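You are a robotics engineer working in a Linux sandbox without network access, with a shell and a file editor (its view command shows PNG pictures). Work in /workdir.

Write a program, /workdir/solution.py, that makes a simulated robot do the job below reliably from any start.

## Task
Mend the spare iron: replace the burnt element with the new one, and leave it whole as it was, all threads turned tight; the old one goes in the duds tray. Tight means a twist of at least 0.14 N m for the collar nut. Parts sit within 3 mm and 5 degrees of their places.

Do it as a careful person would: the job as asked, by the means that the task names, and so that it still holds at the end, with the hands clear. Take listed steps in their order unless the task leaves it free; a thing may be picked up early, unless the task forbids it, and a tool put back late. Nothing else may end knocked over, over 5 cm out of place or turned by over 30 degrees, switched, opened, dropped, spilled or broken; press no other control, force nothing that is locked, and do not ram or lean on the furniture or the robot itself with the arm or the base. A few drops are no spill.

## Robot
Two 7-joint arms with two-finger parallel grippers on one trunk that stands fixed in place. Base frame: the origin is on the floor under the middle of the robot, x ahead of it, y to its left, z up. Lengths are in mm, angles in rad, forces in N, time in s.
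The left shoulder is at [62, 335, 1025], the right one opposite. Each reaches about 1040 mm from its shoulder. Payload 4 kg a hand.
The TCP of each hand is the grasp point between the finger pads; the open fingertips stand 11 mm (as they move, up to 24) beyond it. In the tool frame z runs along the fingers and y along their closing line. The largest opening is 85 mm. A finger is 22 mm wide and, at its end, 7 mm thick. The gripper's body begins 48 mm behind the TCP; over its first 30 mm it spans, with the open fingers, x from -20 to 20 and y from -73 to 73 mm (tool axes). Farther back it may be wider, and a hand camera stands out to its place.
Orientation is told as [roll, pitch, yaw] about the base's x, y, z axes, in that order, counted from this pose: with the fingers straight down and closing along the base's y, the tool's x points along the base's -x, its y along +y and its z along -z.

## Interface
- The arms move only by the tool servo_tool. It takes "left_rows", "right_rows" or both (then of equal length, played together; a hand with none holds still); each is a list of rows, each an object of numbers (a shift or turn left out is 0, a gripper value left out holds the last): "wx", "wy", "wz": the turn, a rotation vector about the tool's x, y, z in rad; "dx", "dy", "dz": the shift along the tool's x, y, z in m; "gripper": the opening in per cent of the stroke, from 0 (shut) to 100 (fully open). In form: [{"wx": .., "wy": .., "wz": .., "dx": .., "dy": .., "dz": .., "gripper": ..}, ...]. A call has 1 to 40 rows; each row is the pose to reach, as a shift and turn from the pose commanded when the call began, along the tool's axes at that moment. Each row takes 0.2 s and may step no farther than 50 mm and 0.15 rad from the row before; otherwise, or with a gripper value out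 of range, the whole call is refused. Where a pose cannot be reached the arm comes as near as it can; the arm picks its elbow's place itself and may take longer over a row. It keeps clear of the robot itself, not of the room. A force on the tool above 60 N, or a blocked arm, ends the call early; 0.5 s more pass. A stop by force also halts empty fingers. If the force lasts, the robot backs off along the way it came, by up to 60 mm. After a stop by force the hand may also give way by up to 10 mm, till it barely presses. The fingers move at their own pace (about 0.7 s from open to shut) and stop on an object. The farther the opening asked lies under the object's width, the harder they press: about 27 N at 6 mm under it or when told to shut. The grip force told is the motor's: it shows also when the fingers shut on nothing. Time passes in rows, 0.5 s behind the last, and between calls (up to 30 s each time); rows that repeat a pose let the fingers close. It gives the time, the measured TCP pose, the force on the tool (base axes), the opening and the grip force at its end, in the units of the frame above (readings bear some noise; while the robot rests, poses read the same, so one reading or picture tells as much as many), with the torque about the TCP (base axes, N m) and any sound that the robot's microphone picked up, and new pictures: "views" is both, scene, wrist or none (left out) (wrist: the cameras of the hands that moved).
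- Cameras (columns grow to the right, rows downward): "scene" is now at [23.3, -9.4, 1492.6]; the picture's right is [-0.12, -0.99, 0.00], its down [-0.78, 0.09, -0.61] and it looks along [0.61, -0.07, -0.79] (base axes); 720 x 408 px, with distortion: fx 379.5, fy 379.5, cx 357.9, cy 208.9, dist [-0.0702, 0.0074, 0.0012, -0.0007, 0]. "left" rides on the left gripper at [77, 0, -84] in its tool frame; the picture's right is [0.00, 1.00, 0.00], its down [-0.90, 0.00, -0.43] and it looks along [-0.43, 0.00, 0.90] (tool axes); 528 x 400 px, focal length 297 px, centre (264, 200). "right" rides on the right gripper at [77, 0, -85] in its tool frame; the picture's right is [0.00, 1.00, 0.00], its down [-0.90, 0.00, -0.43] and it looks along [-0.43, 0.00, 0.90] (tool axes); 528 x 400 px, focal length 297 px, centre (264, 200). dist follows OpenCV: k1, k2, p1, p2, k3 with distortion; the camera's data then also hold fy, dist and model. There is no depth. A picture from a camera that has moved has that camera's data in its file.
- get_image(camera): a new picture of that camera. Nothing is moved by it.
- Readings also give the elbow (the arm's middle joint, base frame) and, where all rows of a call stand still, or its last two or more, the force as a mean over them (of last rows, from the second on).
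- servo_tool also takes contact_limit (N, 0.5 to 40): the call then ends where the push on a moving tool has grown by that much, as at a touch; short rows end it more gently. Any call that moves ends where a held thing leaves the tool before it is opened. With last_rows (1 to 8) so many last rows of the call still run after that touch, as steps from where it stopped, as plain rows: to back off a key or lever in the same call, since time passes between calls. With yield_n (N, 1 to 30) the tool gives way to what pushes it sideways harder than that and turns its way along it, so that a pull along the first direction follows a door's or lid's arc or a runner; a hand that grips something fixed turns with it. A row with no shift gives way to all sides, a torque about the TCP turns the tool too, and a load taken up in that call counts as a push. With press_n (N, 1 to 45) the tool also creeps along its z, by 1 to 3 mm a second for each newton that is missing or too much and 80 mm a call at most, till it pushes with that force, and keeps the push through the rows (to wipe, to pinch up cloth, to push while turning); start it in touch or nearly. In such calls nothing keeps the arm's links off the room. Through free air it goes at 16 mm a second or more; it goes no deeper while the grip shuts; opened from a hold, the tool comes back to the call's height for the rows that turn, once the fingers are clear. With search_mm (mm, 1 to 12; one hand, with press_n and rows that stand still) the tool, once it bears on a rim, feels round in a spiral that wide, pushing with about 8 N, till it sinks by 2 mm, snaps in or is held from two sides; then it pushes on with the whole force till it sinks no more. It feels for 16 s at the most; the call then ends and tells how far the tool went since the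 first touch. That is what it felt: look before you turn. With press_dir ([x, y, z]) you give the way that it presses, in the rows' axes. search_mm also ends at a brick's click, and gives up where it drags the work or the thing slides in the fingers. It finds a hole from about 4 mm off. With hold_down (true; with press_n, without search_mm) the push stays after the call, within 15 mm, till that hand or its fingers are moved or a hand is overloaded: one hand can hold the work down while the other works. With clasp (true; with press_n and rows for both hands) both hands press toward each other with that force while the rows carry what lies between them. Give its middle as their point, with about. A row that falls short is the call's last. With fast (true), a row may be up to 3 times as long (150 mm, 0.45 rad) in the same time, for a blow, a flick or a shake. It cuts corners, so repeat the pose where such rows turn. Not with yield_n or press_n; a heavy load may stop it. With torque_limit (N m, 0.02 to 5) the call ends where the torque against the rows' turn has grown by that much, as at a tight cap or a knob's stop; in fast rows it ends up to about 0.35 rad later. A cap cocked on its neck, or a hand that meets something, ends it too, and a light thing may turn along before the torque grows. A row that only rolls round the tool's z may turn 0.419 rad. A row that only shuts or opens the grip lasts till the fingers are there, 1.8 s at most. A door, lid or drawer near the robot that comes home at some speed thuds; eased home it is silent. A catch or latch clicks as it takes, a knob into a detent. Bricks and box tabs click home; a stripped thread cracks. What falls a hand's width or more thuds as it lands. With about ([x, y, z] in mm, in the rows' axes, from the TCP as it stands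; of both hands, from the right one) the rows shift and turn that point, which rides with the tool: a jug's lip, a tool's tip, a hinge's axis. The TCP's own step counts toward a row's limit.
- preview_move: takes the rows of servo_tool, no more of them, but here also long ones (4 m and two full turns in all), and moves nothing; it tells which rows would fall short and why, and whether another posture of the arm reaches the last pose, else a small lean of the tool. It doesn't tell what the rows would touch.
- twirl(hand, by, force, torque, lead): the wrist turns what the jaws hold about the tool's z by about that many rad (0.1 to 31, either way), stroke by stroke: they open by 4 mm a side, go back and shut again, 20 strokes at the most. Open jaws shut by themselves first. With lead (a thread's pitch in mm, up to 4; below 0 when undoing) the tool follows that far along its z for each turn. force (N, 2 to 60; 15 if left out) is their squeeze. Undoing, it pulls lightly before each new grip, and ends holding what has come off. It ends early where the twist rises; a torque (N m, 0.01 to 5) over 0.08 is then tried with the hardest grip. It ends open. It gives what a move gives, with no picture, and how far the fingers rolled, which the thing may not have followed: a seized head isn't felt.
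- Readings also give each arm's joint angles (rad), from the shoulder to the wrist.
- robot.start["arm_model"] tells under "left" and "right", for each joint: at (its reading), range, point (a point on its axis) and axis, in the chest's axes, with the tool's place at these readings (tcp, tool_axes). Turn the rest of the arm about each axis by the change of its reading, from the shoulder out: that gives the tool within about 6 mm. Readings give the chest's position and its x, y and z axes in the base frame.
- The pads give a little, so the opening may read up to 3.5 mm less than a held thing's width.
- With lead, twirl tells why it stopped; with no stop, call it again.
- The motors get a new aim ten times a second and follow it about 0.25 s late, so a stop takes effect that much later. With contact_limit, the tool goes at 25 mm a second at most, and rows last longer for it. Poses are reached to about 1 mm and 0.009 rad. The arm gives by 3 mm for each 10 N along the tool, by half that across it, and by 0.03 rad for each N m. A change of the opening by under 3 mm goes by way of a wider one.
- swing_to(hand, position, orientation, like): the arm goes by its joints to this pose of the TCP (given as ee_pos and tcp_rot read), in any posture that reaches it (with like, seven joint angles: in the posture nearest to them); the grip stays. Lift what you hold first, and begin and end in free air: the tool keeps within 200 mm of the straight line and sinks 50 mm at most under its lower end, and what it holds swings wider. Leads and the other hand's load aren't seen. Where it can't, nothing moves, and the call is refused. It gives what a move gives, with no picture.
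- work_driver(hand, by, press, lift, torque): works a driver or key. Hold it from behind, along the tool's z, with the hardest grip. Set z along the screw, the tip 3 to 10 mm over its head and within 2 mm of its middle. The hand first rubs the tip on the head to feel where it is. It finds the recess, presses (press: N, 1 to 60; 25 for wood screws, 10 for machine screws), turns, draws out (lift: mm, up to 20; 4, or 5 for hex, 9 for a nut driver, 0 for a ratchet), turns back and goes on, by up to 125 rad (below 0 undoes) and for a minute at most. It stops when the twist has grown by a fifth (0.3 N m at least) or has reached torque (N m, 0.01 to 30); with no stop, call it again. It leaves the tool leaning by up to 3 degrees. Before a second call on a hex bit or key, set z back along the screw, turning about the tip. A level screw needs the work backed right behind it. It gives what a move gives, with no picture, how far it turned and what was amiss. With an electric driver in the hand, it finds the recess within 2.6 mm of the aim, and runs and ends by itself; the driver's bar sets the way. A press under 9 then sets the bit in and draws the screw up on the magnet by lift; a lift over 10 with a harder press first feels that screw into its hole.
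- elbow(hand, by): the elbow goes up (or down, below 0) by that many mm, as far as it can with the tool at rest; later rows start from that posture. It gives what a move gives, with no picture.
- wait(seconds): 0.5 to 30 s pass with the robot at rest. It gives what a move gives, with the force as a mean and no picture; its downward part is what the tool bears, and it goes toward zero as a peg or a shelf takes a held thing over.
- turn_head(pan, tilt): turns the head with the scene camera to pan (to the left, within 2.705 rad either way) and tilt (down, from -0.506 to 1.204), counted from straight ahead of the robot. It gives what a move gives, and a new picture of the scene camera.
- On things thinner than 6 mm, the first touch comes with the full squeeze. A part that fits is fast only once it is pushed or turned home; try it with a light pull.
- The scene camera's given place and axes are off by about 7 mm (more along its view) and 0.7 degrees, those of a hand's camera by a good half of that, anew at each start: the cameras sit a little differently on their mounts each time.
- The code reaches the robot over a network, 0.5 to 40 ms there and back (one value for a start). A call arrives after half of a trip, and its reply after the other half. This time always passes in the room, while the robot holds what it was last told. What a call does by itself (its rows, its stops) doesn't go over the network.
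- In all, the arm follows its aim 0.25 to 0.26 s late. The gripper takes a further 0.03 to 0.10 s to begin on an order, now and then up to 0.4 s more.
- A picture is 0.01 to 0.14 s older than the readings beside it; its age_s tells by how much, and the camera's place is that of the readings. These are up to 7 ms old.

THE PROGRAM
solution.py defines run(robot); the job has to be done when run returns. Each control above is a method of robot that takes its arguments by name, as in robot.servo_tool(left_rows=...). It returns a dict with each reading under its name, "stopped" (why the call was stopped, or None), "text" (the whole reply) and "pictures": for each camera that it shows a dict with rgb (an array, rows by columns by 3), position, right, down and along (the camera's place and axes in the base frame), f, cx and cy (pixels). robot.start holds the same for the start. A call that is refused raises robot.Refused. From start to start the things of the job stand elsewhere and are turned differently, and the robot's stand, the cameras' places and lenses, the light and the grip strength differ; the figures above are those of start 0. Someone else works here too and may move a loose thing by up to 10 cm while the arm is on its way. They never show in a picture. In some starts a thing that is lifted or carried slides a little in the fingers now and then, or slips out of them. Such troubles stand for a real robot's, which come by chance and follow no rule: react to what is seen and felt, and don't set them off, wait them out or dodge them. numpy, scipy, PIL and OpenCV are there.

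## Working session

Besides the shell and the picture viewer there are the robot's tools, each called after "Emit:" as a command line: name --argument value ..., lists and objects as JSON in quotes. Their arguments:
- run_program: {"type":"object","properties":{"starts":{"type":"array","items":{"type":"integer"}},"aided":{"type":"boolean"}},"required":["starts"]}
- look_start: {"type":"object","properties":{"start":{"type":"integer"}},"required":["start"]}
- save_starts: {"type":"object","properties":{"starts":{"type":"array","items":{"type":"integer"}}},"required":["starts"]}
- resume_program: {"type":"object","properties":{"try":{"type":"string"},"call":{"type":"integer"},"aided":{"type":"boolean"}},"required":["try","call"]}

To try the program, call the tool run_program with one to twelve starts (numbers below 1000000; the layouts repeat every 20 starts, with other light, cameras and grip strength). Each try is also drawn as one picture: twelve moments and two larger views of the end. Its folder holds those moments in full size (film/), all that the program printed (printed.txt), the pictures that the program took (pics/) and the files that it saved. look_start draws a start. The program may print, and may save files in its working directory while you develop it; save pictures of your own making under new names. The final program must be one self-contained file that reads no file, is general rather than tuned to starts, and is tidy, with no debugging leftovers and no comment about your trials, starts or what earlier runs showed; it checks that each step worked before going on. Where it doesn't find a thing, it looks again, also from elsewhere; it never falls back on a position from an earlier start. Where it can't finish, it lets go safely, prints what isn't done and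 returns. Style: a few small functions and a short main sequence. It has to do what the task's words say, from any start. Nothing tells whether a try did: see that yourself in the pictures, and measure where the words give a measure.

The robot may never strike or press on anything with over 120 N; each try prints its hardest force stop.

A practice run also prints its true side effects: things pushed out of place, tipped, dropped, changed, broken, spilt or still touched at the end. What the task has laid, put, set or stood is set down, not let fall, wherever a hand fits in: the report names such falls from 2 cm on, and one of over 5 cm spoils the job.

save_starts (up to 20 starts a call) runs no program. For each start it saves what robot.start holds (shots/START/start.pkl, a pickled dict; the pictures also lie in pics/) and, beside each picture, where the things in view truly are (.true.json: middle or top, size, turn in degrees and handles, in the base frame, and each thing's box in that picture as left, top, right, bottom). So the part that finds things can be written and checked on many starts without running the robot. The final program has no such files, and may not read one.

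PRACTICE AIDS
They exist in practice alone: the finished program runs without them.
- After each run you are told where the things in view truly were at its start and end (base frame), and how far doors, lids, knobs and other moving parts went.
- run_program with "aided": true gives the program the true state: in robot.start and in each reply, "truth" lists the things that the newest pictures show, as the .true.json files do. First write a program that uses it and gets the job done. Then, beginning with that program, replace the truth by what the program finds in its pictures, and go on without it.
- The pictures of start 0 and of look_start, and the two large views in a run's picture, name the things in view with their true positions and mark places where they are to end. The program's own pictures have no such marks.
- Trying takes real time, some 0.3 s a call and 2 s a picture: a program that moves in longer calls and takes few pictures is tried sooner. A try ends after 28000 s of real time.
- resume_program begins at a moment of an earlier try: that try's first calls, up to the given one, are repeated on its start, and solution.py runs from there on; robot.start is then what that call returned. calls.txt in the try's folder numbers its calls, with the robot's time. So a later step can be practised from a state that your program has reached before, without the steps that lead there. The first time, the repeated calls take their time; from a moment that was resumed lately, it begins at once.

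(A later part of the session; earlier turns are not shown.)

View /tmp/ends.png

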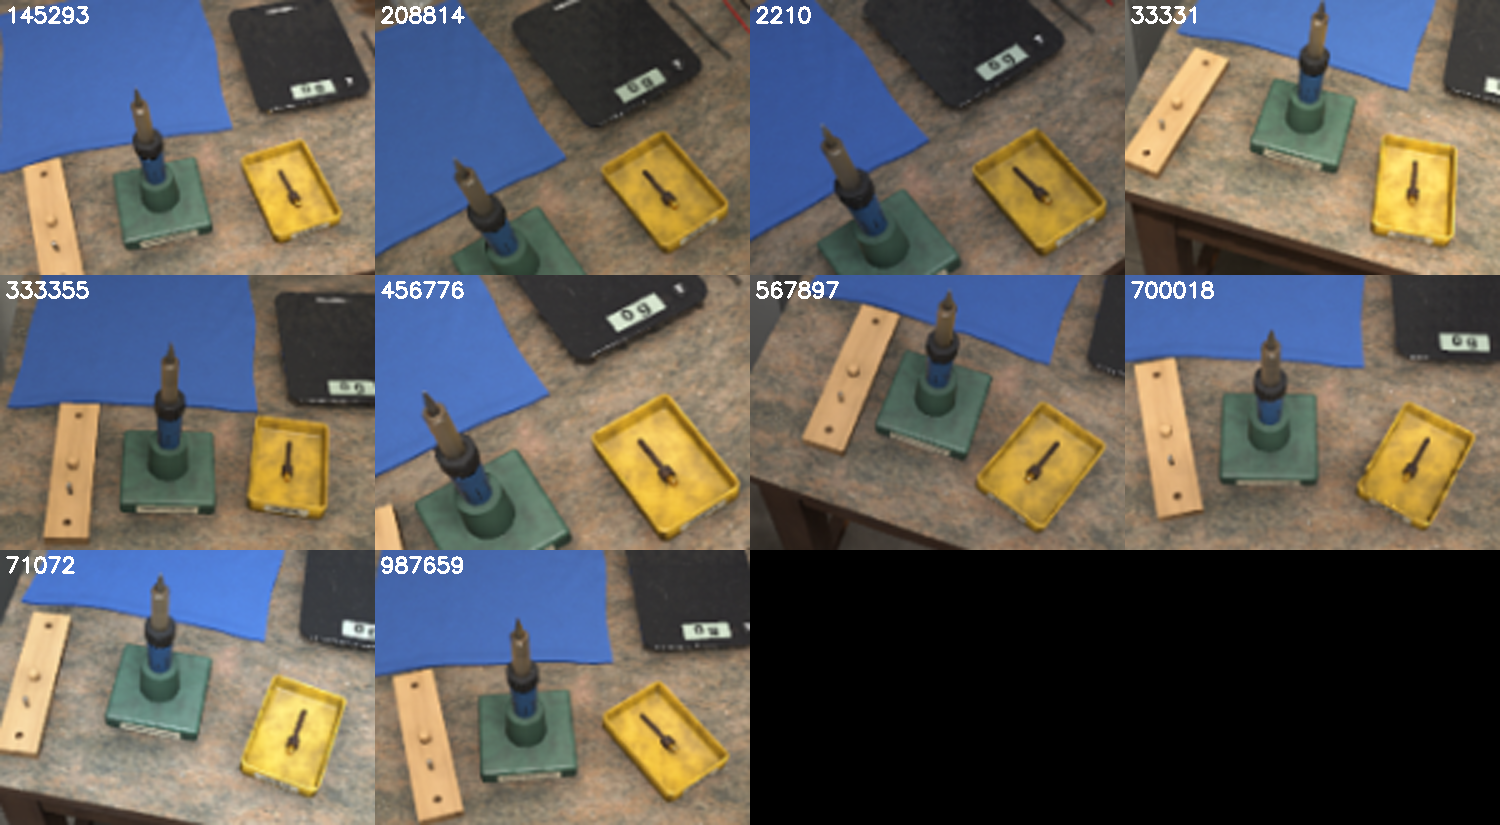

